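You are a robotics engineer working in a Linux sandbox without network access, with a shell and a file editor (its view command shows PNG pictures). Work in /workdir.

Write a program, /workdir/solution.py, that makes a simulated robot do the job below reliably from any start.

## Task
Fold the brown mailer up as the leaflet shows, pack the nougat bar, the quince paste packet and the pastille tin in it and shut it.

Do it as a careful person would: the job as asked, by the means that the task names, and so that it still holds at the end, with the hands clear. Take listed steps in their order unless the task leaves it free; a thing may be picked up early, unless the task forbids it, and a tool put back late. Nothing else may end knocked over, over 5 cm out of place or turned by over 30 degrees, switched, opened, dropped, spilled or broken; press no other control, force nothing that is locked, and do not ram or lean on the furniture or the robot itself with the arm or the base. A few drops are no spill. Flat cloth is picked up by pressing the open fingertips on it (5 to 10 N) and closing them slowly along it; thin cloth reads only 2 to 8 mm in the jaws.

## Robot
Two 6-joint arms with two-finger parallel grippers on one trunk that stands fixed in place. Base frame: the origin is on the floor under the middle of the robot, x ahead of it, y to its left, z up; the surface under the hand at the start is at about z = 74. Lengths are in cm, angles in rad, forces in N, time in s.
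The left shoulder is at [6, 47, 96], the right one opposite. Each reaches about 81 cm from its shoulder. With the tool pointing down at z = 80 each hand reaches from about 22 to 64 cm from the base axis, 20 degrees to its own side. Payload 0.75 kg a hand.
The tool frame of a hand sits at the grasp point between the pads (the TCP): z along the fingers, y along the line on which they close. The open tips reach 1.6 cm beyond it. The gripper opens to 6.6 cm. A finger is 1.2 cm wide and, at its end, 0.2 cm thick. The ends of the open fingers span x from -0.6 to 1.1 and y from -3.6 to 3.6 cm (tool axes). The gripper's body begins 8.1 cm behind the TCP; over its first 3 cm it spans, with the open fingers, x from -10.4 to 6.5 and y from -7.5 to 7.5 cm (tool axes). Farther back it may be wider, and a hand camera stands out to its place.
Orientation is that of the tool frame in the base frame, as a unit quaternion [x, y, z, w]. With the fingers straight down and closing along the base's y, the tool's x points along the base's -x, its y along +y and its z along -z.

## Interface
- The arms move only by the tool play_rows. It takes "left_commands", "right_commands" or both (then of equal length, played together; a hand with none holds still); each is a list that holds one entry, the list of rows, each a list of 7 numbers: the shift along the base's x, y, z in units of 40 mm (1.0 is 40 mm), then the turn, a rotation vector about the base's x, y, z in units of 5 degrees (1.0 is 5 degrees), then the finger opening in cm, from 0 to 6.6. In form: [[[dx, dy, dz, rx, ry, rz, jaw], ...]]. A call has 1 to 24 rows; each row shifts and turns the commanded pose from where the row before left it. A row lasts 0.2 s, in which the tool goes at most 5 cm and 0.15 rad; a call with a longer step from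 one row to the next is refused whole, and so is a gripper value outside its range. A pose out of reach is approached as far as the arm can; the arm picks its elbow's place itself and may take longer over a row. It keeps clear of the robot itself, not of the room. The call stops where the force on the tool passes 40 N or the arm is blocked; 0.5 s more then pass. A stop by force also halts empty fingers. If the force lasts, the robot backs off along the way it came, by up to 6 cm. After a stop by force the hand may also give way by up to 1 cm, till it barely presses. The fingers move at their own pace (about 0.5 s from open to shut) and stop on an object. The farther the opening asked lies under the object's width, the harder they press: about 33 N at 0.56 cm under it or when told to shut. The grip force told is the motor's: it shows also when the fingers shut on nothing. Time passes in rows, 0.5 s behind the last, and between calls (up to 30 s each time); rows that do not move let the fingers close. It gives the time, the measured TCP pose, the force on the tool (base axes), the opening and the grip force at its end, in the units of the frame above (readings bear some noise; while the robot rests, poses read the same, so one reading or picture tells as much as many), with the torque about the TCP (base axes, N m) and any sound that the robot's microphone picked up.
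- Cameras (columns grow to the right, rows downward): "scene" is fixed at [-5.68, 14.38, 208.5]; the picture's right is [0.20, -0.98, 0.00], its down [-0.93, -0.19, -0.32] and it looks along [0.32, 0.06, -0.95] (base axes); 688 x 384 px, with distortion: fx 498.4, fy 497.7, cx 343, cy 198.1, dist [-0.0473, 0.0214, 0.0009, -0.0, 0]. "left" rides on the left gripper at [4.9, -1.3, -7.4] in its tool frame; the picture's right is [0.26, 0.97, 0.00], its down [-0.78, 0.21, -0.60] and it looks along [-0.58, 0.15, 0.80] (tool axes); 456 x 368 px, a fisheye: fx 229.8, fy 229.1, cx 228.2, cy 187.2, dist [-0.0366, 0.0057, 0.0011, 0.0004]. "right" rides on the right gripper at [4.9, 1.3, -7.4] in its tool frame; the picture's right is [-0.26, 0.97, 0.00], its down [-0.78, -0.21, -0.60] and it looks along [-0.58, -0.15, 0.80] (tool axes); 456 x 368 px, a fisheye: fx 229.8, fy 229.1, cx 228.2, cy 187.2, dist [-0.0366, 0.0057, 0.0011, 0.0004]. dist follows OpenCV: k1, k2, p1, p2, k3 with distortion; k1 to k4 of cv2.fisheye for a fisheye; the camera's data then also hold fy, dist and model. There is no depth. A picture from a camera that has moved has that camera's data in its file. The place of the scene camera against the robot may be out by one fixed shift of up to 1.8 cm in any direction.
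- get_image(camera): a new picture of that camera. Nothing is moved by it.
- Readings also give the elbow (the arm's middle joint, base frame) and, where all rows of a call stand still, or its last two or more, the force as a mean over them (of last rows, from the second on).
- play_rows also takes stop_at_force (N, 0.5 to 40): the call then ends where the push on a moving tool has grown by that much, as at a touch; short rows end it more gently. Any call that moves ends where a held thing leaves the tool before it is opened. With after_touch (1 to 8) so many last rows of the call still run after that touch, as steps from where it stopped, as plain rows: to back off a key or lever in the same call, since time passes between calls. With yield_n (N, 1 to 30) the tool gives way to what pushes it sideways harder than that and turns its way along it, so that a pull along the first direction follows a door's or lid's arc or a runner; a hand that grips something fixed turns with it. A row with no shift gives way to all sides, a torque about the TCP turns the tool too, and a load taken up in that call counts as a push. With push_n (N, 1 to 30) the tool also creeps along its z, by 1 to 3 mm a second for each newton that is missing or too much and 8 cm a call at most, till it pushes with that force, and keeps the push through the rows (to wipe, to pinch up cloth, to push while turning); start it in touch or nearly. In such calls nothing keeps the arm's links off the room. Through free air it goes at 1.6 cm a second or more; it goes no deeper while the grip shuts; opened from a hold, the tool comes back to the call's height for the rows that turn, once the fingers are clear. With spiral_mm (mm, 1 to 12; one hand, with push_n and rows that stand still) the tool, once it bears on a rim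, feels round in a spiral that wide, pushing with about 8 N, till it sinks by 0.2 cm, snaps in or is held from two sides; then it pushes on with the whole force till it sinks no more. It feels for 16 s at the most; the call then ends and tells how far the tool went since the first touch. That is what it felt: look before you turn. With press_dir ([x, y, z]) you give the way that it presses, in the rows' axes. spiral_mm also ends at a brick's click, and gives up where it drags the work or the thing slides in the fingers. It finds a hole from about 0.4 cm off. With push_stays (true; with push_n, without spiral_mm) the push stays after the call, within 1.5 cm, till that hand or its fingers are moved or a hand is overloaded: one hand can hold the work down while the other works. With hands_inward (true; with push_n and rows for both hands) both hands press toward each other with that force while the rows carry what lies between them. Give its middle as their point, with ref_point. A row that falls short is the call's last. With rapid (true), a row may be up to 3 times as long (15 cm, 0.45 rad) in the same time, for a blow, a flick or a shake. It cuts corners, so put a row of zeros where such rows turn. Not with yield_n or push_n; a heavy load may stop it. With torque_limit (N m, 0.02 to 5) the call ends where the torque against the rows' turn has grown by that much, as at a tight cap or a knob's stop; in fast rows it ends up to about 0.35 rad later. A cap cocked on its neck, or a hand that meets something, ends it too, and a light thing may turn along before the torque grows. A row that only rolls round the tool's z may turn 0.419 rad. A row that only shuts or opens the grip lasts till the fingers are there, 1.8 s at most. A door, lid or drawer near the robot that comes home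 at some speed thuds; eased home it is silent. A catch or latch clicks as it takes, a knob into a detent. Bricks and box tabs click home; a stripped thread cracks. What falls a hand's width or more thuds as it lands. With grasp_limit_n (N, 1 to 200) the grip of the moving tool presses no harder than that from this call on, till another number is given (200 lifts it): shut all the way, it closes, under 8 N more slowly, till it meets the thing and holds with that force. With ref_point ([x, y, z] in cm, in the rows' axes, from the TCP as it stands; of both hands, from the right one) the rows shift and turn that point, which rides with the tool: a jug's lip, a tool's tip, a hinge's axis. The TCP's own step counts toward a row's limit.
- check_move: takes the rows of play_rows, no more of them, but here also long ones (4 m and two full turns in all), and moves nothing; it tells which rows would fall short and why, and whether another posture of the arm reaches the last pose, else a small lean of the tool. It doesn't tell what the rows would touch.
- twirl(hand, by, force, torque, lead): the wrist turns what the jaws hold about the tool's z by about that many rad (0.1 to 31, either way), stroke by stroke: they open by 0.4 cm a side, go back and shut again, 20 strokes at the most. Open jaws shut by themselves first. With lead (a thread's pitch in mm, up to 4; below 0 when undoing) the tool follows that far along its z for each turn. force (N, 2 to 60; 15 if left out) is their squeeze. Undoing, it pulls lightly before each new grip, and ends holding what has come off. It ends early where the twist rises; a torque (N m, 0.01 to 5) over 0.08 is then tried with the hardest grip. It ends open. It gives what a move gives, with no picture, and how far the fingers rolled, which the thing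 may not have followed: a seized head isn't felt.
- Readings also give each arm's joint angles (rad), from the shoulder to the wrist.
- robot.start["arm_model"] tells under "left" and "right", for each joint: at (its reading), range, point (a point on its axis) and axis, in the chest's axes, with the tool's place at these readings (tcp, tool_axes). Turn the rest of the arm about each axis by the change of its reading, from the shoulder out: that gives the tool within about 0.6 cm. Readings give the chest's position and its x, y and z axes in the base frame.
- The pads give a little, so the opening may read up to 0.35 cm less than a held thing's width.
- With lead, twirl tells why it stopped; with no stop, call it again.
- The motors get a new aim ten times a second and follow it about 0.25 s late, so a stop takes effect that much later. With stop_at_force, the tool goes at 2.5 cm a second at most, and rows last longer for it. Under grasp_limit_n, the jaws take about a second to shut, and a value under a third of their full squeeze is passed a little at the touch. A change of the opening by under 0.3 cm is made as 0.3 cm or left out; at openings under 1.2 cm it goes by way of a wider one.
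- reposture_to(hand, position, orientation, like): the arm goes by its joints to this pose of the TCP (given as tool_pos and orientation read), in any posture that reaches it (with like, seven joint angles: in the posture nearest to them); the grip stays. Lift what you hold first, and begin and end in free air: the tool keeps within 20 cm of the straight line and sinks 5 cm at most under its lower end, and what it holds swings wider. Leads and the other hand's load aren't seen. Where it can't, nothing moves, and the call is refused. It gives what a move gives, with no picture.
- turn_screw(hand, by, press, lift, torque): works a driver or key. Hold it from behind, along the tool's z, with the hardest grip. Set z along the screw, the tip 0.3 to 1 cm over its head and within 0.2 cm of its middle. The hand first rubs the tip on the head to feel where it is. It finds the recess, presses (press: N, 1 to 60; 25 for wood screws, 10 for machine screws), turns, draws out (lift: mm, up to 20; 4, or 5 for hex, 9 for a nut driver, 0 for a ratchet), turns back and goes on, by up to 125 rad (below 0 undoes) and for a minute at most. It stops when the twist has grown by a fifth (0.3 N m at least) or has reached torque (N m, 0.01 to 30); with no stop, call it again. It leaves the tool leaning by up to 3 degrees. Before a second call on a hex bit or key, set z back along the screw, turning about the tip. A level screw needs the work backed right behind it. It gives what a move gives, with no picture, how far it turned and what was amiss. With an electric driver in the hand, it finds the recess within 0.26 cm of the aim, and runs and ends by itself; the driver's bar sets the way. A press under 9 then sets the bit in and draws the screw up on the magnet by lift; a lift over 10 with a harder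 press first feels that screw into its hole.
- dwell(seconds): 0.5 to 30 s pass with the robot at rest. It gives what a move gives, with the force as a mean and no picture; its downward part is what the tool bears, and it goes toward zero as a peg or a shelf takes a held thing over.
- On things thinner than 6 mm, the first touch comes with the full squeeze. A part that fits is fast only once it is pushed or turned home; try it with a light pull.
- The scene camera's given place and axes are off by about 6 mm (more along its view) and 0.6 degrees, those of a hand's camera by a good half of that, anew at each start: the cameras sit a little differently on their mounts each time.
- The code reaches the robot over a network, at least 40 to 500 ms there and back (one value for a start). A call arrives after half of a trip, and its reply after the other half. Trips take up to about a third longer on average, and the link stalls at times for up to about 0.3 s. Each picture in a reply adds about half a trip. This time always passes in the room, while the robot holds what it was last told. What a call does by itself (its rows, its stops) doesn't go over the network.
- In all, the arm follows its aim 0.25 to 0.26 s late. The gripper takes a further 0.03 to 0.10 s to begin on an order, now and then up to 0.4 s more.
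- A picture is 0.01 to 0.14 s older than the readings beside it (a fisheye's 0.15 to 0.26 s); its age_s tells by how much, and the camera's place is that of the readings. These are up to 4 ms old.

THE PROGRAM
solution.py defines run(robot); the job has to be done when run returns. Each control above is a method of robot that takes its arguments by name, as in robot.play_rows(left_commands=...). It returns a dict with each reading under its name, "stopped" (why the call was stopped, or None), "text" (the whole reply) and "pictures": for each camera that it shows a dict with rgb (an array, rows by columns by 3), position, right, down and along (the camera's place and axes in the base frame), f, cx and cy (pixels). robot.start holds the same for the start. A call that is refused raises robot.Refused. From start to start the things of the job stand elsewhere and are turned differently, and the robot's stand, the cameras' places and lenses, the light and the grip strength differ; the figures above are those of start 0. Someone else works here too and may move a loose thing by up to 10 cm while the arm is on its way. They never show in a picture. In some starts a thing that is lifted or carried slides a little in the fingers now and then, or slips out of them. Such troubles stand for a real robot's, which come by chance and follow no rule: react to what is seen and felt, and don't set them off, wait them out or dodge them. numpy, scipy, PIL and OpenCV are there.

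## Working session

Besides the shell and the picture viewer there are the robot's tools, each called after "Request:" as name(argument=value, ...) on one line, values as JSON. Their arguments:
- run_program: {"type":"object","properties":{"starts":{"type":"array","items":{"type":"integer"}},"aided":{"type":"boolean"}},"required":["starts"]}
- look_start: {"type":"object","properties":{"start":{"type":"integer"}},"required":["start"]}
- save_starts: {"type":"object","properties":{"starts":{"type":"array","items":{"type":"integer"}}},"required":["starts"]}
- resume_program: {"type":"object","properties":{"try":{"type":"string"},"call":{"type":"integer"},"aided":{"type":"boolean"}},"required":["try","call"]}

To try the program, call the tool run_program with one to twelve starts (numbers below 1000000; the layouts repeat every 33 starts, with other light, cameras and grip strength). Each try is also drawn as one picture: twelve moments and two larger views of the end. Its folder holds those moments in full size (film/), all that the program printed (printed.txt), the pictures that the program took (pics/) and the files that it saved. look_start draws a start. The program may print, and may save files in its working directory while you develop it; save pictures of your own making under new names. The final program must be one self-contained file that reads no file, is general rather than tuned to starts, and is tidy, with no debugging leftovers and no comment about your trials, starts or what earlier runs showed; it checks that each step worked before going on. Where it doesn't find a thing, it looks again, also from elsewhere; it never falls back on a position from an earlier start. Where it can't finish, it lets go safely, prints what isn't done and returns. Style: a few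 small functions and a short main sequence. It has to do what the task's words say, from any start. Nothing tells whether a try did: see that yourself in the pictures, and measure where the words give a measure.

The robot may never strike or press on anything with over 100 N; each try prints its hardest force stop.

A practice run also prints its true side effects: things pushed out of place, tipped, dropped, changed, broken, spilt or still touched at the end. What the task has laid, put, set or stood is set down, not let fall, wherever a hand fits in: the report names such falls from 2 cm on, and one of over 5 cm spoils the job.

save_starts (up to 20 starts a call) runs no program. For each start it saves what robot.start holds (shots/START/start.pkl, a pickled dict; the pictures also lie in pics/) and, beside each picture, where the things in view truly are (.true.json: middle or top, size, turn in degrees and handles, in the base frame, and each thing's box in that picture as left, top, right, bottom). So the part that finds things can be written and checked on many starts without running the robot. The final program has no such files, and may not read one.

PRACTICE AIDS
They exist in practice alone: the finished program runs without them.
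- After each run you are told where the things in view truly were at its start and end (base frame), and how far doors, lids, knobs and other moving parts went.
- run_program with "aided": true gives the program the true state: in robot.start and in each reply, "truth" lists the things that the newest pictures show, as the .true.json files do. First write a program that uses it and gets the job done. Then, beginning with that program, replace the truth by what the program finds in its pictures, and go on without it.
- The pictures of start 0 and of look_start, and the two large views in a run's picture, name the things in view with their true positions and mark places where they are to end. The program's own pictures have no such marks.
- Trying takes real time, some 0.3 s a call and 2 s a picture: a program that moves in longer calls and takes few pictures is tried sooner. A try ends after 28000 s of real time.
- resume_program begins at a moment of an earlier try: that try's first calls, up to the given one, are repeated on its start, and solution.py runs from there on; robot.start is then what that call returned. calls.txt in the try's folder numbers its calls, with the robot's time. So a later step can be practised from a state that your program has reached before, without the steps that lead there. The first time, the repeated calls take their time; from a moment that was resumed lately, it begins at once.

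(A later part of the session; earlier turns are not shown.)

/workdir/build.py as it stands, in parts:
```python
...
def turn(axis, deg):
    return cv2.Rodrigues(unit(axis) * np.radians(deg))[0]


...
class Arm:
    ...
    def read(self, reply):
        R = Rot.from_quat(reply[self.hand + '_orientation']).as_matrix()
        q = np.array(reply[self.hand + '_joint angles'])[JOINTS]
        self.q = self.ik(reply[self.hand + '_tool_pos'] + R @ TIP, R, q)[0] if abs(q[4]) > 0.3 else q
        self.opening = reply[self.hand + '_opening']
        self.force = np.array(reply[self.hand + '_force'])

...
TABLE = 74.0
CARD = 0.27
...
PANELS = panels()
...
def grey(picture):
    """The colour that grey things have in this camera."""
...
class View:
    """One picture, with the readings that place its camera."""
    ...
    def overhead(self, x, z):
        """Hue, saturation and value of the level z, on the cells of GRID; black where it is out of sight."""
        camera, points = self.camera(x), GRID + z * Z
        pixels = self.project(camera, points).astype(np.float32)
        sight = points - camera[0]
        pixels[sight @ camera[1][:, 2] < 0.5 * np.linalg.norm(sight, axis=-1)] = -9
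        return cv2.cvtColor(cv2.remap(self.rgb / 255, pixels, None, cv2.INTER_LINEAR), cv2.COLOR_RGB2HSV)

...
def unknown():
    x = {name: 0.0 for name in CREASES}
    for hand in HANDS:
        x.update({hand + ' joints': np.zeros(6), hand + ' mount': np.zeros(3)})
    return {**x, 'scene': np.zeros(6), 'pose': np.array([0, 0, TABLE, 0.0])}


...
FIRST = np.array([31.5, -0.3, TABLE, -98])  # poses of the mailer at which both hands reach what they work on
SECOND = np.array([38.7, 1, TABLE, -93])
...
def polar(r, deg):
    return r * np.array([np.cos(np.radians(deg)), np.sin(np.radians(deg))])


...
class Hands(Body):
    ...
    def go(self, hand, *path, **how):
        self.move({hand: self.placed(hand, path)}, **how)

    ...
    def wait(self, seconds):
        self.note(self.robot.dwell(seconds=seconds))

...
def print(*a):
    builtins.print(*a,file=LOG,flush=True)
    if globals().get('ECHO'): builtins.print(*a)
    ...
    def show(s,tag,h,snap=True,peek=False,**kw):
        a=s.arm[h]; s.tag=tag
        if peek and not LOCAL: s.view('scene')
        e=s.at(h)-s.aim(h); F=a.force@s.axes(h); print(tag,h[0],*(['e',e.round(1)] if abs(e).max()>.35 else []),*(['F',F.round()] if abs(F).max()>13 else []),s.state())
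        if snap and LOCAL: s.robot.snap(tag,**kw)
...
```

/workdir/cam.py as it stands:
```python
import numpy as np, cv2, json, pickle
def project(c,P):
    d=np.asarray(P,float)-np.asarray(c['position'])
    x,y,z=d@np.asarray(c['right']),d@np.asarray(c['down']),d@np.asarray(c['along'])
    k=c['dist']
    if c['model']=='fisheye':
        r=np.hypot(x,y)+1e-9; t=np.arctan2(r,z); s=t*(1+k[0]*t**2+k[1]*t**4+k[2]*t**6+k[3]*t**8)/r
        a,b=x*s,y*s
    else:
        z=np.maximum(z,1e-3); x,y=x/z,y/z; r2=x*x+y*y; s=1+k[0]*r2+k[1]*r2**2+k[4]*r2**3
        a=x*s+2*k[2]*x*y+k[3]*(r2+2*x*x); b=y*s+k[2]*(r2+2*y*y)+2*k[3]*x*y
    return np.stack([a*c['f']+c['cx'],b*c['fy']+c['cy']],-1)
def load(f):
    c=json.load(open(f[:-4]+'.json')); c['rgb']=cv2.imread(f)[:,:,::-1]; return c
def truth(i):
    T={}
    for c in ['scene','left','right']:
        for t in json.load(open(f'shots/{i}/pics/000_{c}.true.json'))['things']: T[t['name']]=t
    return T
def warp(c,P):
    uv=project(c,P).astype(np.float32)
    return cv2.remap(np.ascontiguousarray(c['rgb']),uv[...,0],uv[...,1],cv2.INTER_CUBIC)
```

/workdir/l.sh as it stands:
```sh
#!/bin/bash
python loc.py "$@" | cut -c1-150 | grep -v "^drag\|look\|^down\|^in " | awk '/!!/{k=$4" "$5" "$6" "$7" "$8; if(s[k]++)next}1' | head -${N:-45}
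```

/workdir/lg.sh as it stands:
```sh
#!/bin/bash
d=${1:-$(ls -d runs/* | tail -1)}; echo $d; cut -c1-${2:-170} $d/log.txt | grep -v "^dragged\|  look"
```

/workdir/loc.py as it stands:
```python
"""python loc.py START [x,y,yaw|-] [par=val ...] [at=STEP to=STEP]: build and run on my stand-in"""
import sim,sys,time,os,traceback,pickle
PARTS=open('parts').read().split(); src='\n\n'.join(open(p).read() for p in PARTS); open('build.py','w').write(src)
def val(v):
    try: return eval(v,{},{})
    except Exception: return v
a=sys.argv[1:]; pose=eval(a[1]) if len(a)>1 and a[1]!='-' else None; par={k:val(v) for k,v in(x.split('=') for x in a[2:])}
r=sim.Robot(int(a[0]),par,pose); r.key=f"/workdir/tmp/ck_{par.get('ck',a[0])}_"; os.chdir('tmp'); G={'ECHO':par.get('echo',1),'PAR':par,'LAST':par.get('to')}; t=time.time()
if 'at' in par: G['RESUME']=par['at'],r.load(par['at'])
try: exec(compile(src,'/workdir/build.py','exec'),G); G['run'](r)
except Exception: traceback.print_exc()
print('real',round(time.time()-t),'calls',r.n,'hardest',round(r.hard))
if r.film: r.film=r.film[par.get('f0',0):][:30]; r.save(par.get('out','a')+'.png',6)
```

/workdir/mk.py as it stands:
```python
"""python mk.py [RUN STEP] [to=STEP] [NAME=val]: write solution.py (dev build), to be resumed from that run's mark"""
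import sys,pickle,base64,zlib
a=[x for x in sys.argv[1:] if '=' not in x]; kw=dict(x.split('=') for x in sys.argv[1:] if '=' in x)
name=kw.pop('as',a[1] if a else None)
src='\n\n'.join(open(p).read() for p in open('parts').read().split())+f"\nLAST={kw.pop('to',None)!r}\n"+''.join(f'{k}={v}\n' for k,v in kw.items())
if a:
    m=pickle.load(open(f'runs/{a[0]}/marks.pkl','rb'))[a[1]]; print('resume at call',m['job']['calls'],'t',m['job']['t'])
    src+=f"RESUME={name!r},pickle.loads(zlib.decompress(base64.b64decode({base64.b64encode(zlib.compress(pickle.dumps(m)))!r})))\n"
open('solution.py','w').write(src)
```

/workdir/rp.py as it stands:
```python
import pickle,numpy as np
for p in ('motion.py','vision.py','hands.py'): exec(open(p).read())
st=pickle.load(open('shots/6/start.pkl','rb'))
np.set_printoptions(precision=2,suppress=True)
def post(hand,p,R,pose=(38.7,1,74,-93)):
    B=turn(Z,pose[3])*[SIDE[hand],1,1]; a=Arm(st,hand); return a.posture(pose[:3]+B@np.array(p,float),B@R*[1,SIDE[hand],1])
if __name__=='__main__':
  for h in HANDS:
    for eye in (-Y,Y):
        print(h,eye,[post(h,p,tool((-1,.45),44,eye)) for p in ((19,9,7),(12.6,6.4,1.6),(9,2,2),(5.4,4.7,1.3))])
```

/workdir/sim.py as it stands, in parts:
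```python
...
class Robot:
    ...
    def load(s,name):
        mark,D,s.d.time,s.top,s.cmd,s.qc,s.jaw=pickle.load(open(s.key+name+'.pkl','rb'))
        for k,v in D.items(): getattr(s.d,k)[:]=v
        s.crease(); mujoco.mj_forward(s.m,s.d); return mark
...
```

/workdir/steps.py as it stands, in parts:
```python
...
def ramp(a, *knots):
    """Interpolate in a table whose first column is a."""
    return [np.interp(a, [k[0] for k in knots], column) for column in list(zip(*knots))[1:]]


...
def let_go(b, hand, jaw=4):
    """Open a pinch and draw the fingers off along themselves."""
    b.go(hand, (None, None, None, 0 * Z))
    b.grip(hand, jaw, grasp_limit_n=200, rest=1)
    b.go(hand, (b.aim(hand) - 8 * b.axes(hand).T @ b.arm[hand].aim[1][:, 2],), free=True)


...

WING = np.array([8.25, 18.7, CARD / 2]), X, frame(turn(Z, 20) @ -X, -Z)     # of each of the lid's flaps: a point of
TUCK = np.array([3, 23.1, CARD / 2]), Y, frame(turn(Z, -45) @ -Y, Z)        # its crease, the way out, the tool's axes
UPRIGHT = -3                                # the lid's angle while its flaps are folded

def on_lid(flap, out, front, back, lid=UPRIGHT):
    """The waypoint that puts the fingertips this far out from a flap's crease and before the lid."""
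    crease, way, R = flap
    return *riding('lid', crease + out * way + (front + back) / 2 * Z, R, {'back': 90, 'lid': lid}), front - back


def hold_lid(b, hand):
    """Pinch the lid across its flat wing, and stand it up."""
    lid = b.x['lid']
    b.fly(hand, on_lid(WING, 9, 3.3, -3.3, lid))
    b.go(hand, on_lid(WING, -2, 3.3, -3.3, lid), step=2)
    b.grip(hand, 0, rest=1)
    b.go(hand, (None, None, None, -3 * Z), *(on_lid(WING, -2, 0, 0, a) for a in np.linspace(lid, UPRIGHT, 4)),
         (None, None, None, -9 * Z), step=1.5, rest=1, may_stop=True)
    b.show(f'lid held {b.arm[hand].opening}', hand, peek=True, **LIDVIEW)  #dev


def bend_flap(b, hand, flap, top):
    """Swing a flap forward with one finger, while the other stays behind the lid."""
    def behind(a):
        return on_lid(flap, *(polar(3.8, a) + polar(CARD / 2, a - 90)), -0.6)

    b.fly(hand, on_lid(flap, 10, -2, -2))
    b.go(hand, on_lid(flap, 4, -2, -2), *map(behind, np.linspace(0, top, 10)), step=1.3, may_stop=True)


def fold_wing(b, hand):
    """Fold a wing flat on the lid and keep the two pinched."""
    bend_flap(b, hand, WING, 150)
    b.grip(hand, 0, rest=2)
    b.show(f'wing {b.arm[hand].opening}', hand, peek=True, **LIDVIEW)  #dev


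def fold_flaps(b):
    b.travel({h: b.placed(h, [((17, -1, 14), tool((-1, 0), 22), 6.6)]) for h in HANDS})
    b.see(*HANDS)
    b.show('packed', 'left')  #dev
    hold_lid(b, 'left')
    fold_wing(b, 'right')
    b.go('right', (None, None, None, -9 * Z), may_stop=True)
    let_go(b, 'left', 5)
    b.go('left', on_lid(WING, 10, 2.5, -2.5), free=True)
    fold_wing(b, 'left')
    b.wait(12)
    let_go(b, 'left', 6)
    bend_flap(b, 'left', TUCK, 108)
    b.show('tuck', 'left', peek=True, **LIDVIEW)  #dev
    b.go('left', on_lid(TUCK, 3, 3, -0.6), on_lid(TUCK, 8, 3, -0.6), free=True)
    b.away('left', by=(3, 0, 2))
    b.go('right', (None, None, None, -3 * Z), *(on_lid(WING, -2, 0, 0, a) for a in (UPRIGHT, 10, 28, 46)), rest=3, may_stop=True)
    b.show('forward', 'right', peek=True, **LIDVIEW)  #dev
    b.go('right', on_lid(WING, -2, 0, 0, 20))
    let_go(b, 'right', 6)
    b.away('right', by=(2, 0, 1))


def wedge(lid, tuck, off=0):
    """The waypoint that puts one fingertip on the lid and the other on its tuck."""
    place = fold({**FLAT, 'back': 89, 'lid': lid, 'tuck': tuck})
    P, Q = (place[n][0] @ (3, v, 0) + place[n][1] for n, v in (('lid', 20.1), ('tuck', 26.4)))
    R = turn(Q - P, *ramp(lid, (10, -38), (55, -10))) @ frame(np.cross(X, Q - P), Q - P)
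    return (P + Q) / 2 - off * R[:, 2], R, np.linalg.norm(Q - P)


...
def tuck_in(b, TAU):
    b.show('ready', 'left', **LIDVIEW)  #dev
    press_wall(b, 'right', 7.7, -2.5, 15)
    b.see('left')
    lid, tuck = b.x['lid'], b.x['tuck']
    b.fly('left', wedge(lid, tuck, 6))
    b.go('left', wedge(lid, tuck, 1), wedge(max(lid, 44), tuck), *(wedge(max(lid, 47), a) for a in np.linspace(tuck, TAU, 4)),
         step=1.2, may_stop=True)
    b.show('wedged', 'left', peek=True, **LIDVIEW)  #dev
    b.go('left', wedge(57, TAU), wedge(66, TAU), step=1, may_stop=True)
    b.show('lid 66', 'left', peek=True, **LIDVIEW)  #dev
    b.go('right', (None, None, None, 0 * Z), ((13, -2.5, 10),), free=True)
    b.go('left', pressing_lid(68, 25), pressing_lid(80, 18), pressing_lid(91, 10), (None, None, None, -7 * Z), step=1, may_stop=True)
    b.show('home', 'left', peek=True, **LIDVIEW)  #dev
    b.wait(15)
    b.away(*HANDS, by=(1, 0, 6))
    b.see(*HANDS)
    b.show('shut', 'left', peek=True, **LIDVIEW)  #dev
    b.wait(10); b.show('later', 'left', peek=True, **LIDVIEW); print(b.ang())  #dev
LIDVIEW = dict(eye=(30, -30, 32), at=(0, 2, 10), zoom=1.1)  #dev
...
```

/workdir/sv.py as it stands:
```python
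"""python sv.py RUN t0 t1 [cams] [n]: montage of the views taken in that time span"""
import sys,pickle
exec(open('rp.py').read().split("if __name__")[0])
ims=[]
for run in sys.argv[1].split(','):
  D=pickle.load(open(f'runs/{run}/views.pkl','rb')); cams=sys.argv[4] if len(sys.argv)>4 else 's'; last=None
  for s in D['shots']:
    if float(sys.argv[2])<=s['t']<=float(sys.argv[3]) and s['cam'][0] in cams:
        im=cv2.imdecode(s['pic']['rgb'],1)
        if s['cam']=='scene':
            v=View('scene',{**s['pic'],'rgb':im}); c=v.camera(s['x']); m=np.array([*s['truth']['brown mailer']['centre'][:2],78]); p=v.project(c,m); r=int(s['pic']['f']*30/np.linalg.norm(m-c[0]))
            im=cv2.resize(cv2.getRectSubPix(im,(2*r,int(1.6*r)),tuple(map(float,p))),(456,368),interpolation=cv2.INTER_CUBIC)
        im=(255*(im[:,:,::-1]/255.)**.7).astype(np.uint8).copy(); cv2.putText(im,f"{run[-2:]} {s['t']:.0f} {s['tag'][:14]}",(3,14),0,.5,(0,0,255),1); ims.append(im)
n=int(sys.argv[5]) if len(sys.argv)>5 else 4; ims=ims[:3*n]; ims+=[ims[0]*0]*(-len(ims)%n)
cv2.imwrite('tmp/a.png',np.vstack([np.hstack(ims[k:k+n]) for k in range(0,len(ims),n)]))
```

Request:
resume_program(try="038_start40", call=392, aided=true)

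```text
start 40: the program ran to its end; ended at 813 s after 54 calls; force stops 0; side effects: treat box right roll is still touched; picture: runs/039_start40/film.png
truly, at the start (base frame, cm): brown mailer middle [29.0, 13.3, 74.1], turned -61.0 degrees; nougat bar middle [36.5, 42.9, 74.8], turned -31.0 degrees; brown mailer inside top [29.4, 13.5, 74.3], turned -61.0 degrees; quince paste packet middle [35.9, -23.2, 74.8], turned 156.0 degrees; pastille tin middle [35.1, 57.7, 74.8], turned 106.0 degrees; brown mailer right front ear middle [26.9, -1.0, 74.1], turned to -0.0 degrees (shut 90.0, open 0.0); brown mailer right outer wall middle [35.1, 2.2, 74.1], turned to -0.0 degrees (shut 90.0, open 0.0); brown mailer front wall middle [21.2, 9.0, 74.1], turned to 0.0 degrees (shut 90.0, open 0.0); brown mailer right wall top middle [36.8, -0.9, 74.1], turned to 0.0 degrees (shut 90.0, open 0.0); brown mailer right inner wall middle [38.5, -4.0, 74.1], turned to 0.0 degrees (shut 90.0, open 0.0); brown mailer right back ear middle [42.2, 7.4, 74.1], turned to 0.0 degrees (shut 90.0, open 0.0); brown mailer back wall middle [36.8, 17.6, 74.1], turned to -0.0 degrees (shut 90.0, open 0.0); brown mailer left front ear middle [15.8, 19.2, 74.1], turned to -0.0 degrees (shut 90.0, open 0.0); brown mailer left outer wall middle [23.0, 24.3, 74.1], turned to -0.0 degrees (shut 90.0, open 0.0); brown mailer right lid wing middle [49.6, 12.5, 74.1], turned to 0.0 degrees (shut 90.0, open 0.0); brown mailer left back ear middle [31.2, 27.6, 74.1], turned to 0.0 degrees (shut 90.0, open 0.0)
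truly, at the end (base frame, cm): brown mailer middle [33.4, -0.9, 74.1], turned -92.0 degrees; nougat bar middle [33.4, -0.9, 75.1], turned 89.0 degrees; brown mailer inside top [33.8, -0.9, 74.3], turned -92.0 degrees; quince paste packet middle [33.4, -1.5, 76.7], turned -92.0 degrees; pastille tin middle [33.6, -0.9, 78.3], turned -92.0 degrees; brown mailer right wall top middle [33.1, -9.9, 80.6], turned to 94.3 degrees (shut 90.0, open 0.0); brown mailer right front ear middle [30.0, -9.8, 77.3], turned to 90.0 degrees (shut 90.0, open 0.0); brown mailer right outer wall middle [33.1, -10.2, 77.4], turned to 90.4 degrees (shut 90.0, open 0.0); brown mailer right inner wall middle [33.1, -9.6, 77.4], turned to 86.1 degrees (shut 90.0, open 0.0); brown mailer right lid wing middle [36.0, -8.6, 86.0], turned to 103.5 degrees (shut 90.0, open 0.0); brown mailer front wall middle [27.7, -0.8, 77.4], turned to 89.5 degrees (shut 90.0, open 0.0); brown mailer lid middle [38.6, -1.1, 86.1], turned to 3.7 degrees (shut 90.0, open 0.0); brown mailer left lid wing middle [36.4, 6.6, 86.0], turned to 103.2 degrees (shut 90.0, open 0.0); brown mailer back wall middle [39.0, -1.1, 77.4], turned to 90.6 degrees (shut 90.0, open 0.0); brown mailer left wall top middle [33.7, 8.1, 80.6], turned to 92.8 degrees (shut 90.0, open 0.0); brown mailer left outer wall middle [33.7, 8.4, 77.4], turned to 89.6 degrees (shut 90.0, open 0.0)
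truly, parts that move: brown mailer right front ear turns from 90 (shut) to 0 (open) degrees: -0 at the start, -0 to 90 on the way, 90 at the end; brown mailer right outer wall turns from 90 (shut) to 0 (open) degrees: -0 at the start, -0 to 90.4 on the way, 90.4 at the end; brown mailer front wall turns from 90 (shut) to 0 (open) degrees: 0 at the start, 0 to 89.5 on the way, 89.5 at the end; brown mailer right wall top turns from 90 (shut) to 0 (open) degrees: 0 at the start, 0 to 94.3 on the way, 94.3 at the end; brown mailer right inner wall turns from 90 (shut) to 0 (open) degrees: 0 at the start, 0 to 87.1 on the way, 86.1 at the end; brown mailer right back ear turns from 90 (shut) to 0 (open) degrees: 0 at the start, 0 to 89.5 on the way, 89.5 at the end; brown mailer back wall turns from 90 (shut) to 0 (open) degrees: -0 at the start, -0 to 91.2 on the way, 90.6 at the end; brown mailer left front ear turns from 90 (shut) to 0 (open) degrees: -0 at the start, -0 to 89.5 on the way, 89.5 at the end
```

```bash
cd /workdir; ./lg.sh "" 190; python sv.py $(basename $(ls -d runs/* | tail -1)) 775 950 s 4
```

```text
runs/039_start40
== flaps 392 705
packed l e [ 0.1 -0.   1.2]  
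lid held 0.19 l  lid=-4
wing 0.62 r box[ 0.1 -0.2  1.8] Rw=172
wing 0.67 l e [-0.   0.1 -0.4]  B=91 Lw=172
tuck l e [-0.   0.9  0.9] F [-2.  7. 19.] t8 lid=25 Lw=103 tuck=20
forward r box[-0.   1.2  0.8] lid=44 tuck=11
== shut 436 805
ready l e [ 0.2 -0.4  1. ]  Rw=104 lid=4
pressed 0.0 z6.7 r e [ 0.3 -0.   0.4] F [ 2. -3. 28.]  Rt=94 Ri=86
FAILED the left hand cannot reach [44.  6. 92.]
failed r e [ 0.3 -0.   0.4] F [ 2. -3. 28.]  
time 811.4
```

View /workdir/tmp/a.png

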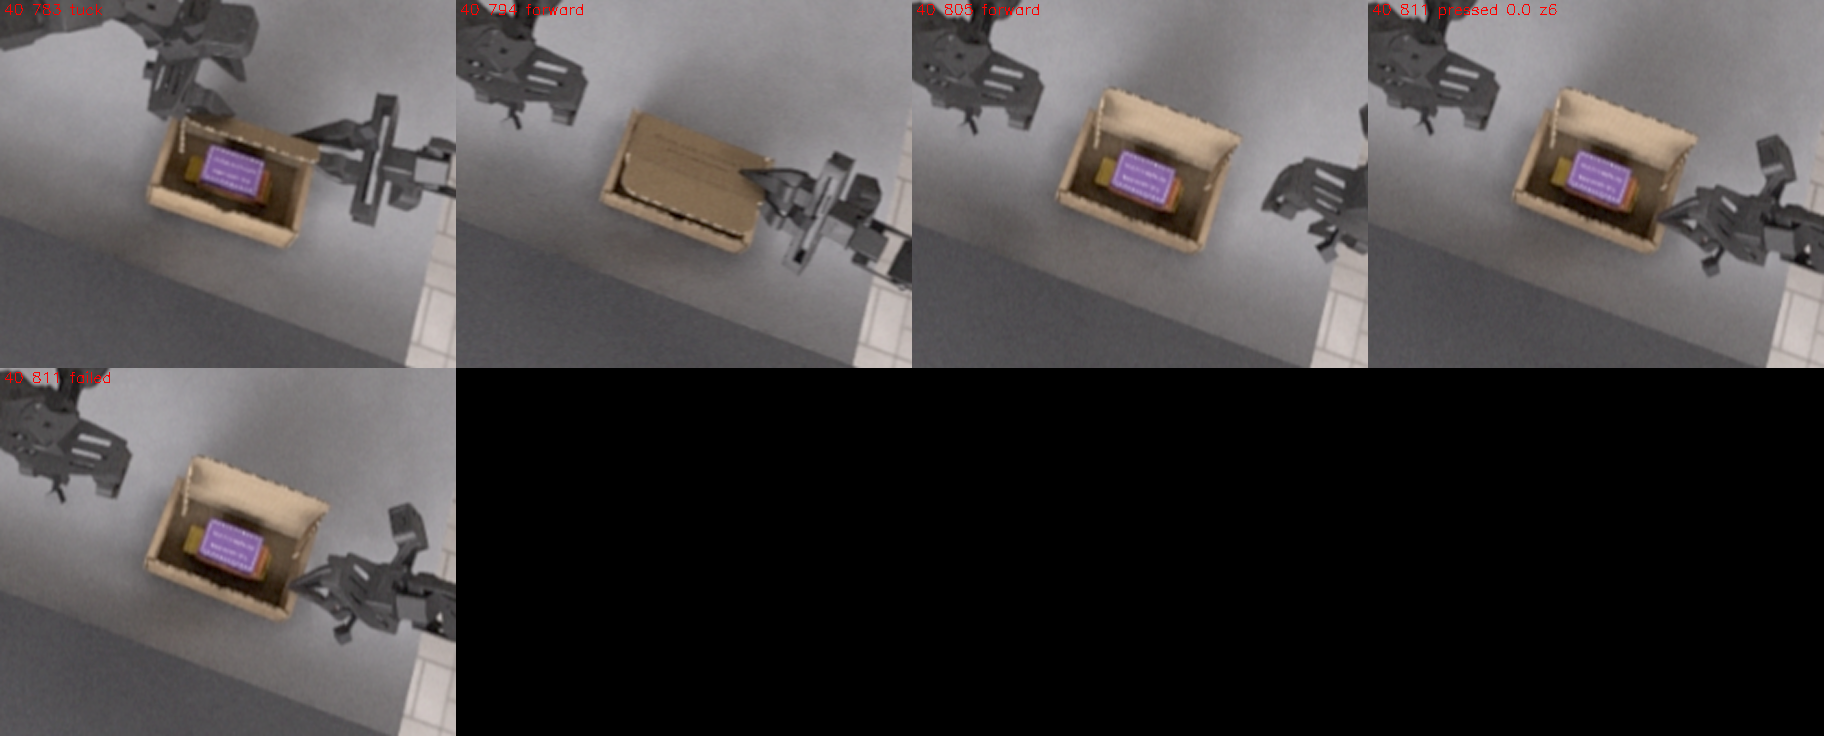

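```bash
cd /workdir; python - <<'E'
s=open('steps.py').read()
s=s.replace("WING = np.array([8.25, 18.7,","WING = np.array([8.25, 20.1,").replace("UPRIGHT = -3 ","UPRIGHT = -11")
s=s.replace("(None, None, None, -9 * Z), step=1.5, rest=1, may_stop=True)","(None, None, None, -12 * Z), step=1.5, rest=1, may_stop=True)").replace("b.go('right', (None, None, None, -9 * Z), may_stop=True)","b.go('right', (None, None, None, -12 * Z), may_stop=True)")
s=s.replace("def bend_flap(b, hand, flap, top):","def bend_flap(b, hand, flap, radius, top):").replace("polar(3.8, a) + polar(CARD","polar(radius, a) + polar(CARD").replace("on_lid(flap, 4, -2, -2)","on_lid(flap, radius, -2, -2)")
s=s.replace("bend_flap(b, hand, WING, 150)","bend_flap(b, hand, WING, 3.6, 150)").replace("bend_flap(b, 'left', TUCK, 108)","bend_flap(b, 'left', TUCK, 4.4, 110)")
i=s.index("    b.go('right', (None, None, None, -3 * Z), *(on_lid"); j=s.index("    let_go(b, 'right', 6)\n")
s=s[:i]+"    b.go('right', (None, None, None, 0 * Z), on_lid(WING, -2, 0, 0, -20))\n"+s[j:]
s=s.replace("*ramp(lid, (10, -38), (55, -10))","*ramp(lid, (-10, -60), (55, -10))")
s=s.replace("""    b.go('left', wedge(lid, tuck, 1), wedge(max(lid, 44), tuck), *(wedge(max(lid, 47), a) for a in np.linspace(tuck, TAU, 4)),
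         step=1.2, may_stop=True)""","""    b.go('left', wedge(lid, tuck, 1), *(wedge(a, tuck) for a in np.linspace(lid, max(lid, 46), 7)),
         *(wedge(max(lid, 47), a) for a in np.linspace(tuck, TAU, 4)), step=1.2, may_stop=True)""")
open('steps.py','w').write(s)
E
cat > tmp/q.py <<'E'
exec(open('rp.py').read().split("if __name__")[0]); exec(open('steps.py').read())
for pose in ((33.5,0,74,-90),(35,-1.5,74,-97),(32.5,1,74,-84)):
  print(pose)
  for lid in (-42,-25,0,25,46,66):
    print(lid,[post('left',*wedge(lid,t,o)[:2],pose=pose) for t,o in ((45,6),(65,0),(125,0))])
E
python tmp/q.py | sed 's/array//g'; N=70 ./l.sh 26 - at=flaps ck=t
```

```text
(33.5, 0, 74, -90)
-42 [None, ([ 0.47,  1.18,  0.89,  1.61,  1.65, -0.37]), ([ 0.49,  1.  ,  1.08,  1.39,  1.47, -0.88])]
-25 [([ 0.38,  1.07,  1.04,  1.52,  1.71, -0.5 ]), ([ 0.49,  0.99,  1.13,  1.5 ,  1.56, -0.67]), ([ 0.52,  0.81,  1.33,  1.34,  1.3 , -1.17])]
0 [([ 0.44,  0.85,  1.19,  1.28,  1.62, -0.82]), ([ 0.56,  0.77,  1.32,  1.27,  1.41, -0.98]), ([ 0.63,  0.57,  1.58,  1.18,  1.01, -1.43])]
25 [([ 0.59,  0.69,  1.16,  0.88,  1.56, -0.89]), ([ 0.72,  0.62,  1.37,  0.83,  1.26, -1.  ]), ([ 0.86,  0.4 ,  1.7 ,  0.59,  0.66, -1.12])]
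46 [([ 0.81,  0.56,  1.23,  0.48,  1.41, -0.79]), ([ 0.92,  0.53,  1.45,  0.37,  1.07, -0.79]), ([ 1.12,  0.4 ,  1.75, -0.37,  0.58, -0.24])]
66 [([ 1.03,  0.42,  1.47,  0.12,  1.11, -0.59]), ([ 1.11,  0.49,  1.61, -0.09,  0.82, -0.42]), ([ 1.32,  0.52,  1.8 , -1.1 ,  0.74,  0.5 ])]
(35, -1.5, 74, -97)
-42 [None, None, None]
-25 [None, None, ([ 0.55,  1.  ,  0.95,  1.26,  1.44, -1.  ])]
0 [([ 0.47,  1.11,  0.66,  1.28,  1.78, -0.58]), ([ 0.58,  0.96,  0.95,  1.21,  1.56, -0.84]), ([ 0.63,  0.71,  1.31,  1.08,  1.16, -1.35])]
25 [([ 0.61,  0.93,  0.71,  0.87,  1.77, -0.79]), ([ 0.72,  0.77,  1.09,  0.78,  1.43, -0.99]), ([ 0.83,  0.5 ,  1.53,  0.6 ,  0.79, -1.23])]
46 [([ 0.8 ,  0.71,  0.96,  0.46,  1.57, -0.86]), ([ 0.9 ,  0.63,  1.27,  0.37,  1.19, -0.89]), ([ 1.07,  0.45,  1.67, -0.24,  0.57, -0.51])]
66 [([ 1.  ,  0.5 ,  1.35,  0.14,  1.18, -0.74]), ([ 1.07,  0.54,  1.52, -0.04,  0.85, -0.61]), ([ 1.26,  0.52,  1.79, -1.14,  0.62,  0.4 ])]
(32.5, 1, 74, -84)
-42 [([ 0.33,  1.1 ,  1.19,  1.65,  1.73, -0.41]), ([ 0.44,  1.03,  1.24,  1.65,  1.6 , -0.56]), ([ 0.46,  0.86,  1.37,  1.46,  1.38, -1.02])]
-25 [([ 0.35,  0.91,  1.37,  1.54,  1.64, -0.67]), ([ 0.47,  0.85,  1.41,  1.55,  1.48, -0.82]), ([ 0.51,  0.69,  1.57,  1.43,  1.2 , -1.28])]
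0 [([ 0.41,  0.7 ,  1.47,  1.32,  1.52, -0.93]), ([ 0.55,  0.66,  1.55,  1.34,  1.31, -1.07]), ([ 0.63,  0.47,  1.76,  1.28,  0.9 , -1.49])]
25 [([ 0.58,  0.56,  1.4 ,  0.91,  1.43, -0.91]), ([ 0.72,  0.52,  1.55,  0.88,  1.13, -0.99]), ([ 0.89,  0.33,  1.81,  0.56,  0.56, -0.99])]
46 [([ 0.82,  0.46,  1.39,  0.49,  1.3 , -0.73]), ([ 0.94,  0.46,  1.55,  0.37,  0.99, -0.68]), ([ 1.16,  0.38,  1.78, -0.46,  0.62, -0.03])]
66 [([ 1.06,  0.38,  1.54,  0.1 ,  1.07, -0.45]), ([ 1.14,  0.46,  1.65, -0.13,  0.82, -0.26]), ([ 1.36,  0.53,  1.78, -1.04,  0.84,  0.56])]
== flaps 295 598
packed l  
lid held 0.23 l e [ 0.1  0.  -0.6]  B=91 lid=-13 Lw=4
wing 0.36 r box[ 0.5 -0.6  3.3] Rw=178
wing 0.34 l box[ 1.1 -0.  -0.9] Lw=178
tuck l e [-0.   0.4  0.7] box[ 1.3  0.6 -2.8] tuck=108 Lw=106
== shut 332 694
ready l  lid=-45 tuck=57 Rw=107
pressed 0 z6.6 r F [ 9. -7. 31.]  Rt=87 Ri=90
FAILED the left hand cannot reach [50.  6. 88.]
failed r F [ 9. -7. 31.]  
time 700.3
real 33 calls 43 hardest 37
```

View /workdir/tmp/a.png

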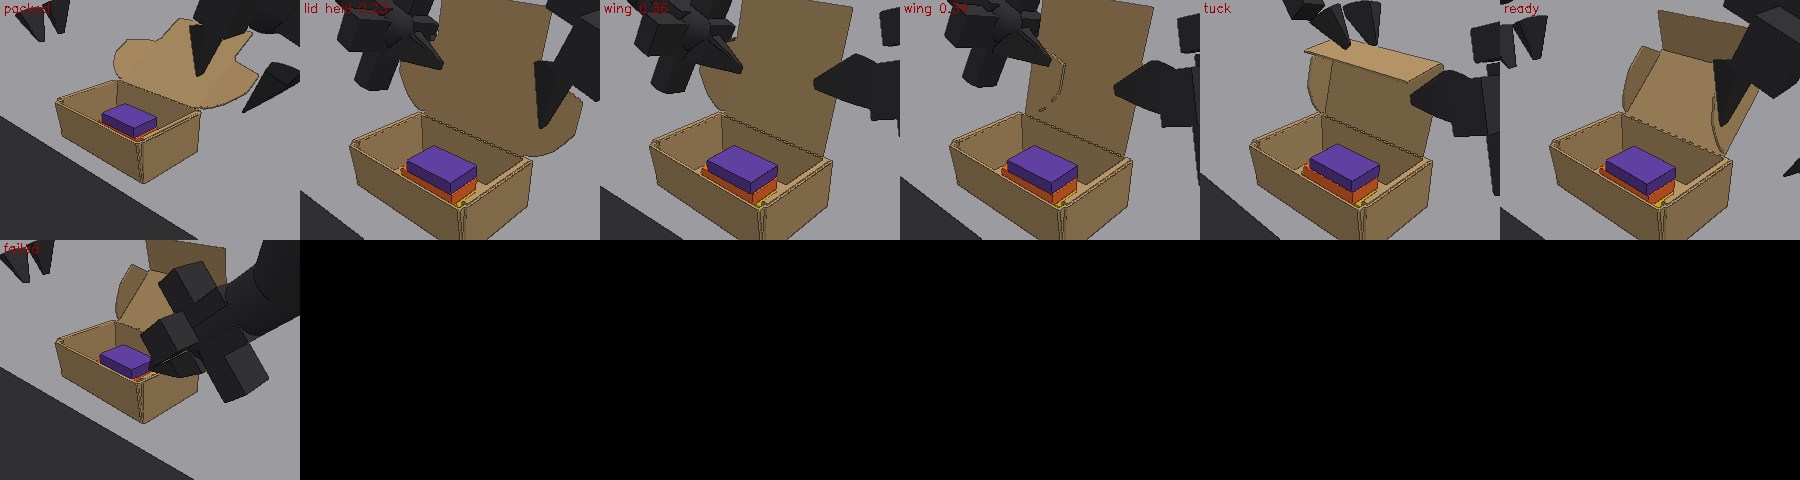

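```bash
cd /workdir; python - <<'E'
s=open('steps.py').read()
s=s.replace("    b.go('right', (None, None, None, 0 * Z), on_lid(WING, -2, 0, 0, -20))\n","""    b.go('right', (None, None, None, -3 * Z), *(on_lid(WING, -2, 0, 0, a) for a in np.linspace(UPRIGHT, 52, 6)), may_stop=True)
    b.wait(5)
    b.show('forward', 'right', peek=True, **LIDVIEW)  #dev
    b.go('right', on_lid(WING, -2, 0, 0, 35), on_lid(WING, -2, 0, 0, 18))
""").replace("*ramp(lid, (-10, -60), (55, -10))","*ramp(lid, (5, -55), (55, -10))")
open('steps.py','w').write(s)
E
N=70 ./l.sh 26 - at=flaps ck=t;  python mk.py 038_start40 flaps
```

```text
== flaps 295 598
packed l  
lid held 0.23 l e [ 0.1  0.  -0.6]  B=91 lid=-13 Lw=4
wing 0.36 r box[ 0.5 -0.6  3.3] Rw=178
wing 0.34 l box[ 1.1 -0.  -0.9] Lw=178
tuck l e [-0.   0.4  0.7] box[ 1.3  0.6 -2.8] tuck=108 Lw=106
forward r e [ 0.2 -0.2 -0.7] box[1.  1.1 2.6]t3 lid=48 tuck=59
== shut 334 702
ready l  B=87 lid=20 Rw=107
pressed 0 z6.6 r F [ 8. -8. 30.]  Rt=87 Ri=90
wedged l  B=83 lid=56 tuck=108
lid 66 l  lid=74 tuck=104
home l box[-0.5  0.2  2.8] B=86 lid=96 tuck=83
shut l  
later l  
{'front': 83.12693240934586, 'back': 85.45566626344657, 'lid': 95.68399161565965, 'tuck': 83.00568186580172, 'right outer': 89.24370530678812, 'left o
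== last 353 755
time 754.7
real 50 calls 54 hardest 35
resume at call 392 t 705.2
```

Request:
resume_program(try="038_start40", call=392, aided=true)

```text
start 40: the program ran to its end; ended at 871 s after 73 calls; force stops 0; side effects: none; picture: runs/040_start40/film.png
truly, at the start (base frame, cm): brown mailer middle [29.0, 13.3, 74.1], turned -61.0 degrees; nougat bar middle [36.5, 42.9, 74.8], turned -31.0 degrees; brown mailer inside top [29.4, 13.5, 74.3], turned -61.0 degrees; quince paste packet middle [35.9, -23.2, 74.8], turned 156.0 degrees; pastille tin middle [35.1, 57.7, 74.8], turned 106.0 degrees; brown mailer right front ear middle [26.9, -1.0, 74.1], turned to -0.0 degrees (shut 90.0, open 0.0); brown mailer right outer wall middle [35.1, 2.2, 74.1], turned to -0.0 degrees (shut 90.0, open 0.0); brown mailer front wall middle [21.2, 9.0, 74.1], turned to 0.0 degrees (shut 90.0, open 0.0); brown mailer right wall top middle [36.8, -0.9, 74.1], turned to 0.0 degrees (shut 90.0, open 0.0); brown mailer right inner wall middle [38.5, -4.0, 74.1], turned to 0.0 degrees (shut 90.0, open 0.0); brown mailer right back ear middle [42.2, 7.4, 74.1], turned to 0.0 degrees (shut 90.0, open 0.0); brown mailer back wall middle [36.8, 17.6, 74.1], turned to -0.0 degrees (shut 90.0, open 0.0); brown mailer left front ear middle [15.8, 19.2, 74.1], turned to -0.0 degrees (shut 90.0, open 0.0); brown mailer left outer wall middle [23.0, 24.3, 74.1], turned to -0.0 degrees (shut 90.0, open 0.0); brown mailer right lid wing middle [49.6, 12.5, 74.1], turned to 0.0 degrees (shut 90.0, open 0.0); brown mailer left back ear middle [31.2, 27.6, 74.1], turned to 0.0 degrees (shut 90.0, open 0.0)
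truly, at the end (base frame, cm): brown mailer right wall top middle [33.2, -9.8, 80.6], turned to 93.1 degrees (shut 90.0, open 0.0); brown mailer left wall top middle [34.7, 8.2, 80.6], turned to 92.8 degrees (shut 90.0, open 0.0); brown mailer right outer wall middle [33.2, -10.1, 77.4], turned to 89.6 degrees (shut 90.0, open 0.0); brown mailer right inner wall middle [33.3, -9.4, 77.4], turned to 86.2 degrees (shut 90.0, open 0.0); brown mailer left outer wall middle [34.7, 8.5, 77.4], turned to 89.6 degrees (shut 90.0, open 0.0); brown mailer right lid wing middle [33.4, -8.4, 78.1], turned to 103.2 degrees (shut 90.0, open 0.0); brown mailer right front ear middle [30.1, -9.5, 77.3], turned to 89.5 degrees (shut 90.0, open 0.0); brown mailer left inner wall middle [34.6, 7.8, 77.4], turned to 86.6 degrees (shut 90.0, open 0.0); brown mailer left lid wing middle [34.7, 6.8, 78.1], turned to 103.1 degrees (shut 90.0, open 0.0); brown mailer lid middle [34.0, -0.8, 80.4], turned to 91.2 degrees (shut 90.0, open 0.0); brown mailer front wall middle [28.3, -0.3, 77.4], turned to 89.2 degrees (shut 90.0, open 0.0); brown mailer tuck flap middle [28.6, -0.4, 77.3], turned to 88.4 degrees (shut 90.0, open 0.0); brown mailer back wall middle [39.5, -1.2, 77.4], turned to 91.2 degrees (shut 90.0, open 0.0); leaflet middle [66.5, 45.5, 87.3], turned -89.0 degrees
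truly, parts that move: brown mailer right front ear turns from 90 (shut) to 0 (open) degrees: -0 at the start, -0 to 90.1 on the way, 89.5 at the end; brown mailer right outer wall turns from 90 (shut) to 0 (open) degrees: -0 at the start, -0 to 90.4 on the way, 89.6 at the end; brown mailer front wall turns from 90 (shut) to 0 (open) degrees: 0 at the start, 0 to 89.5 on the way, 89.2 at the end; brown mailer right wall top turns from 90 (shut) to 0 (open) degrees: 0 at the start, 0 to 94.2 on the way, 93.1 at the end; brown mailer right inner wall turns from 90 (shut) to 0 (open) degrees: 0 at the start, 0 to 86.9 on the way, 86.2 at the end; brown mailer right back ear turns from 90 (shut) to 0 (open) degrees: 0 at the start, 0 to 89.5 on the way, 89.5 at the end; brown mailer back wall turns from 90 (shut) to 0 (open) degrees: -0 at the start, -0 to 91.2 on the way, 91.2 at the end; brown mailer left front ear turns from 90 (shut) to 0 (open) degrees: -0 at the start, -0 to 89.5 on the way, 89.5 at the end
```

```bash
cd /workdir; ./lg.sh "" 190; python sv.py $(basename $(ls -d runs/* | tail -1)) 775 950 s 4
```

```text
runs/040_start40
== flaps 392 705
packed l e [ 0.1 -0.1  1.1]  
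lid held 0.2 l F [-5.  6. 16.]  B=91 lid=-14
wing 0.59 r e [ 0.1  0.1 -0.4] box[ 0.2 -0.3  1.8] Rw=172
wing 0.66 l e [ 0.   0.  -0.4] box[ 0.5 -0.2  0.8] Lw=172
tuck l e [0.  0.  0.9] box[ 0.3 -0.2  1.8] Lw=103 tuck=107
forward r box[-0.   1.   0.8] lid=51 tuck=54
== shut 437 812
ready l e [ 0.2 -0.3  1.2]  Rw=104 lid=11
pressed 0.0 z6.7 r e [ 0.3 -0.2  0.4] F [ 7. -5. 29.]  Rt=94 Ri=86
wedged l e [-0.1 -0.7  0. ]  lid=54 tuck=115
lid 66 l e [-0.2 -0.6  0.3]  lid=70
home l e [ 0.6 -0.1  0. ] box[-0.6  0.   3. ] lid=91 tuck=88
shut l  
later l e [ 0.2 -0.1  0.4]  
{'right front ear': 89.5, 'right outer': 89.6, 'front': 89.2, 'right top': 93.1, 'right inner': 86.2, 'right back ear': 89.5, 'back': 91.2, 'left front ear': 89.5, 'left outer': 89.6, 'right
== last 465 871
time 870.7
```

View /workdir/tmp/a.png

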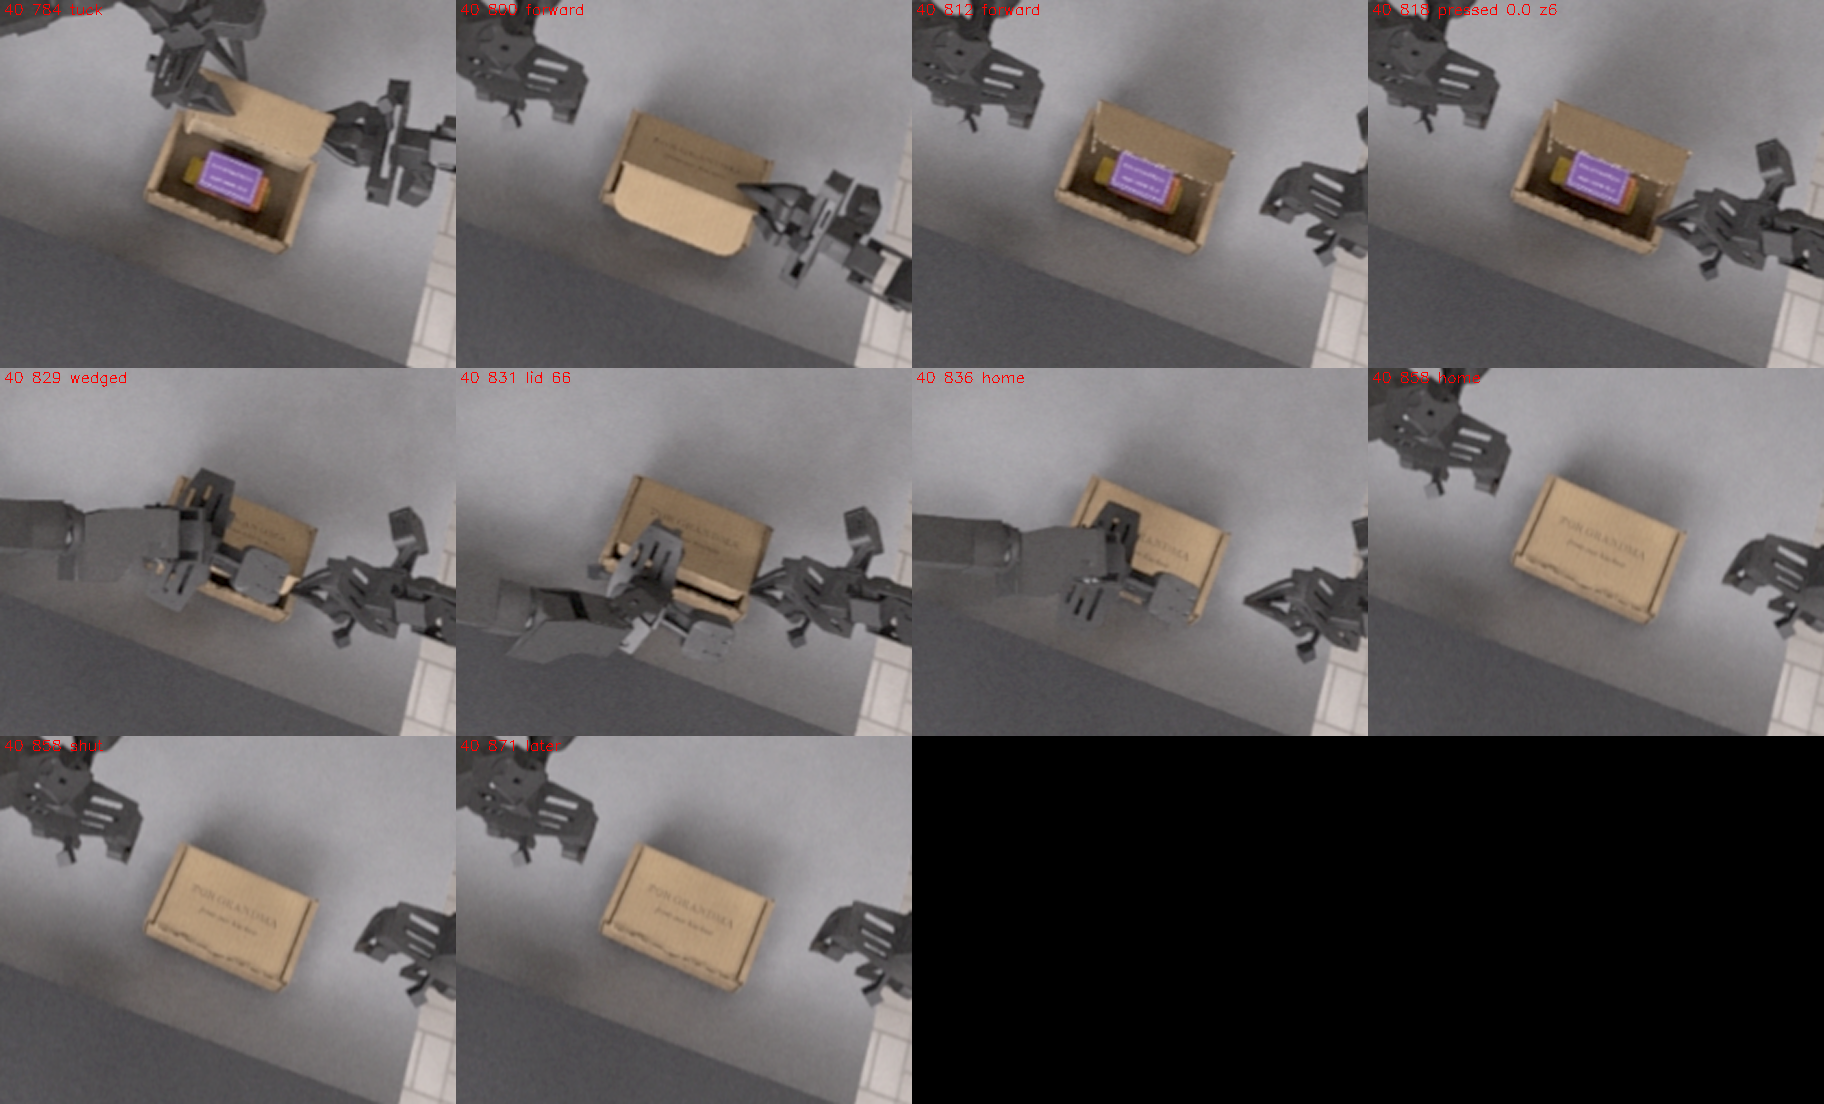

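```bash
cd /workdir
mkdir -p old/c15; cp motion.py vision.py hands.py steps.py dev.py exp.py old/c15/
python - <<'E'
import pickle,glob,itertools
for r in sorted(glob.glob('runs/0[234]*')):
    if r<'runs/028': continue
    try: D=pickle.load(open(r+'/views.pkl','rb'))
    except Exception as e: print(r,e); continue
    G=[(t,''.join(s['cam'][0] for s in g)) for t,g in itertools.groupby(D['shots'],key=lambda s:s['t'])]
    print(r,len(D['shots']),' '.join(f'{t:.0f}{c}' for t,c in G if len(c)>1)[:330])
E
nproc; free -g | head -2
```

```text
runs/028_start26 30 3lr 7lr 14lrs 26slr 34slr 36sl 49sl 55sr 59sr 61sr 66sr 68sr 81srs
runs/028_start39 91 2lr 7lr 13lrs 26slr 34slr 38sl 52sl 58sr 73sr 77sr 90sr 100slr 109slr 118sr 133sr 136sr 151sr 154sr 167sr 191slr 202sr 231slr 258sl 290sr 318sl 345sls 380ls 387rs
runs/028_start59 70 2lr 7lr 14lrs 25slr 32slr 35sl 48sl 53sr 66sr 70sr 83sr 91slr 99slr 107sr 121sr 123sr 135sr 158slr 167sr 193slr 217sl 247sr 272sl
runs/028_start6 30 2lr 6lr 12lrs 24slr 32slr 36sl 50sl 57sr 62sr 65sr 70sr 73sr 78srs
runs/028_start92 42 2lr 7lr 14lrs 25slr 27sl 40sl 46sr 50sr 52sr 65sr 69sr 81sr 90slr 98sr 112sr 116sr 119sr 122sr 126srs
runs/029_start26 28 3lr 8lr 15lrs 27slr 29sl 45sl 50sr 64sr 69sr 83sr 92slr 101sr
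runs/029_start39 34 2lr 7lr 13lrs 26slr 34slr 38sl 59sl 65sr 81sr 87sr 97sr 102sr 113sr 118sr 128srs
runs/029_start59 34 2lr 7lr 14lrs 26slr 33slr 35sl 52sl 57sr 71sr 76sr 90sr 99slr 106slr 115sr
runs/029_start6 24 2lr 6lr 12lrs 24slr 33slr 36sl 52sl 58sr 74sr 80sr
runs/029_start92 27 2lr 7lr 14lrs 25slr 28sl 42sl 47sr 53sr 56sr 62sr 66sr 72srs
runs/030_start26 18 4lr 9lr 15lrsslrslrslr
runs/030_start39 18 5lr 10lr 17lrsslrslrslr
runs/030_start40 104 5lr 10lr 16lrsslrslrslr 51slr 69slr 77slr 80lr 84lr 91lrs 98sl 114sl 123sr 139sr 144sr 159sr 169slr 180sr 195sr 234slr 245sr 287slr 316sr 350sl 379srs 398sl 418sl 465slr
runs/030_start45 86 5lr 9lr 15lrsslrslrslr 39slr 55slr 57lr 62lr 67lrs 74sl 89sl 97sr 116sr 120sr 138sr 142sr 156sr 161sr 179sr 189slr 195slr 205sr 219sr 256slr 265sr 306slr 334sr 367sl
runs/030_start61 25 5lr 11lr 18lrsslrslrslr 63slr 73slr
runs/030_start65 78 4lr 9lr 15lrsslrslrslr 54slr 71slr 78slr 81lr 86lr 92lrs 105slr 108sl 124sl 127sl 143sl 150sr 165sr 170sr 185sr 194slr 201slr 211sr 226sr 264slr 274sr 315slr
runs/031_start40 35 351slr 362ssl 386sr 407srs 433sl 455sl 499slr
runs/032_start40 18 351slr 362ssl 386sr 409srs
runs/033_start40 23 351slr 362ssl 386sr 454srs 480sl
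runs/034_start40 16 351slr 362ssl 386sr 411srs
runs/035_start40 15 351slr 362ssl 386sr 426srs
runs/036_start40 17 351slr 362ssl 386sr 459srs
runs/037_start40 35 351slr 362ssl 386sr 420sls 442sl 471sls 570slr
runs/038_start40 32 593slrslr 630slr 666slr 714slr 823slrs
runs/039_start40 14 714slr 805slr 811sls
runs/040_start40 21 714slr 812slr 818sl 858slrs
2
               total        used        free      shared  buff/cache   available
Mem:               3           0           3           0           0           3
```

```bash
cd /workdir; cat > tmp/q.py <<'E'
exec(open('rp.py').read().split("if __name__")[0])
from cam import truth
import vision_stub if 0 else None
E
cat > tmp/q.py <<'E'
exec(open('rp.py').read().split("if __name__")[0])
from cam import truth
GRID=np.stack(np.meshgrid(np.arange(0,100,.25),np.arange(-70,80,.25),[0.0]),-1)[:,:,0]
ims=[]
for i in (1,4,10,30,7):
    st=pickle.load(open(f'shots/{i}/start.pkl','rb')); v=View('scene',st['pictures']['scene'],None,grey(st['pictures']['scene'])); x=unknown()
    im=(cv2.cvtColor(v.overhead(x,TABLE),cv2.COLOR_HSV2BGR).clip(0,1)**.7*255).astype(np.uint8)
    px=lambda p:(int(p[0]*4),int((p[1]+70)*4))
    for a in range(0,100,10): cv2.line(im,px((a,-70)),px((a,80)),(90,90,90),1)
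    for a in range(-70,80,10): cv2.line(im,px((0,a)),px((100,a)),(90,90,90) if a else (0,0,255),1)
    for pose,c in ((FIRST,(0,255,0)),(SECOND,(255,0,0))):
        for _,o in PANELS.values(): cv2.polylines(im,[np.int32([px(p) for p in o@turn(Z,pose[3])[:2,:2].T+pose[:2]])],True,c,1)
    ims.append(np.ascontiguousarray(im.transpose(1,0,2)[::-1,::-1])); T=truth(i)
    print(i,{n:(t['centre'][:2],t.get('yaw')) for n,t in T.items() if not n.startswith('brown mailer ')})
ims.append(ims[0]*0); cv2.imwrite('tmp/a.png',np.vstack([np.hstack(ims[:3]),np.hstack(ims[3:])]))
E
PYTHONPATH=. python tmp/q.py
```

```text
Traceback (most recent call last):
  File "/workdir/tmp/q.py", line 1, in <module>
    exec(open('rp.py').read().split("if __name__")[0])
    ~~~~^^^^^^^^^^^^^^^^^^^^^^^^^^^^^^^^^^^^^^^^^^^^^^
  File "<string>", line 2, in <module>
  File "<string>", line 5, in <module>
ModuleNotFoundError: No module named 'cv2'
```

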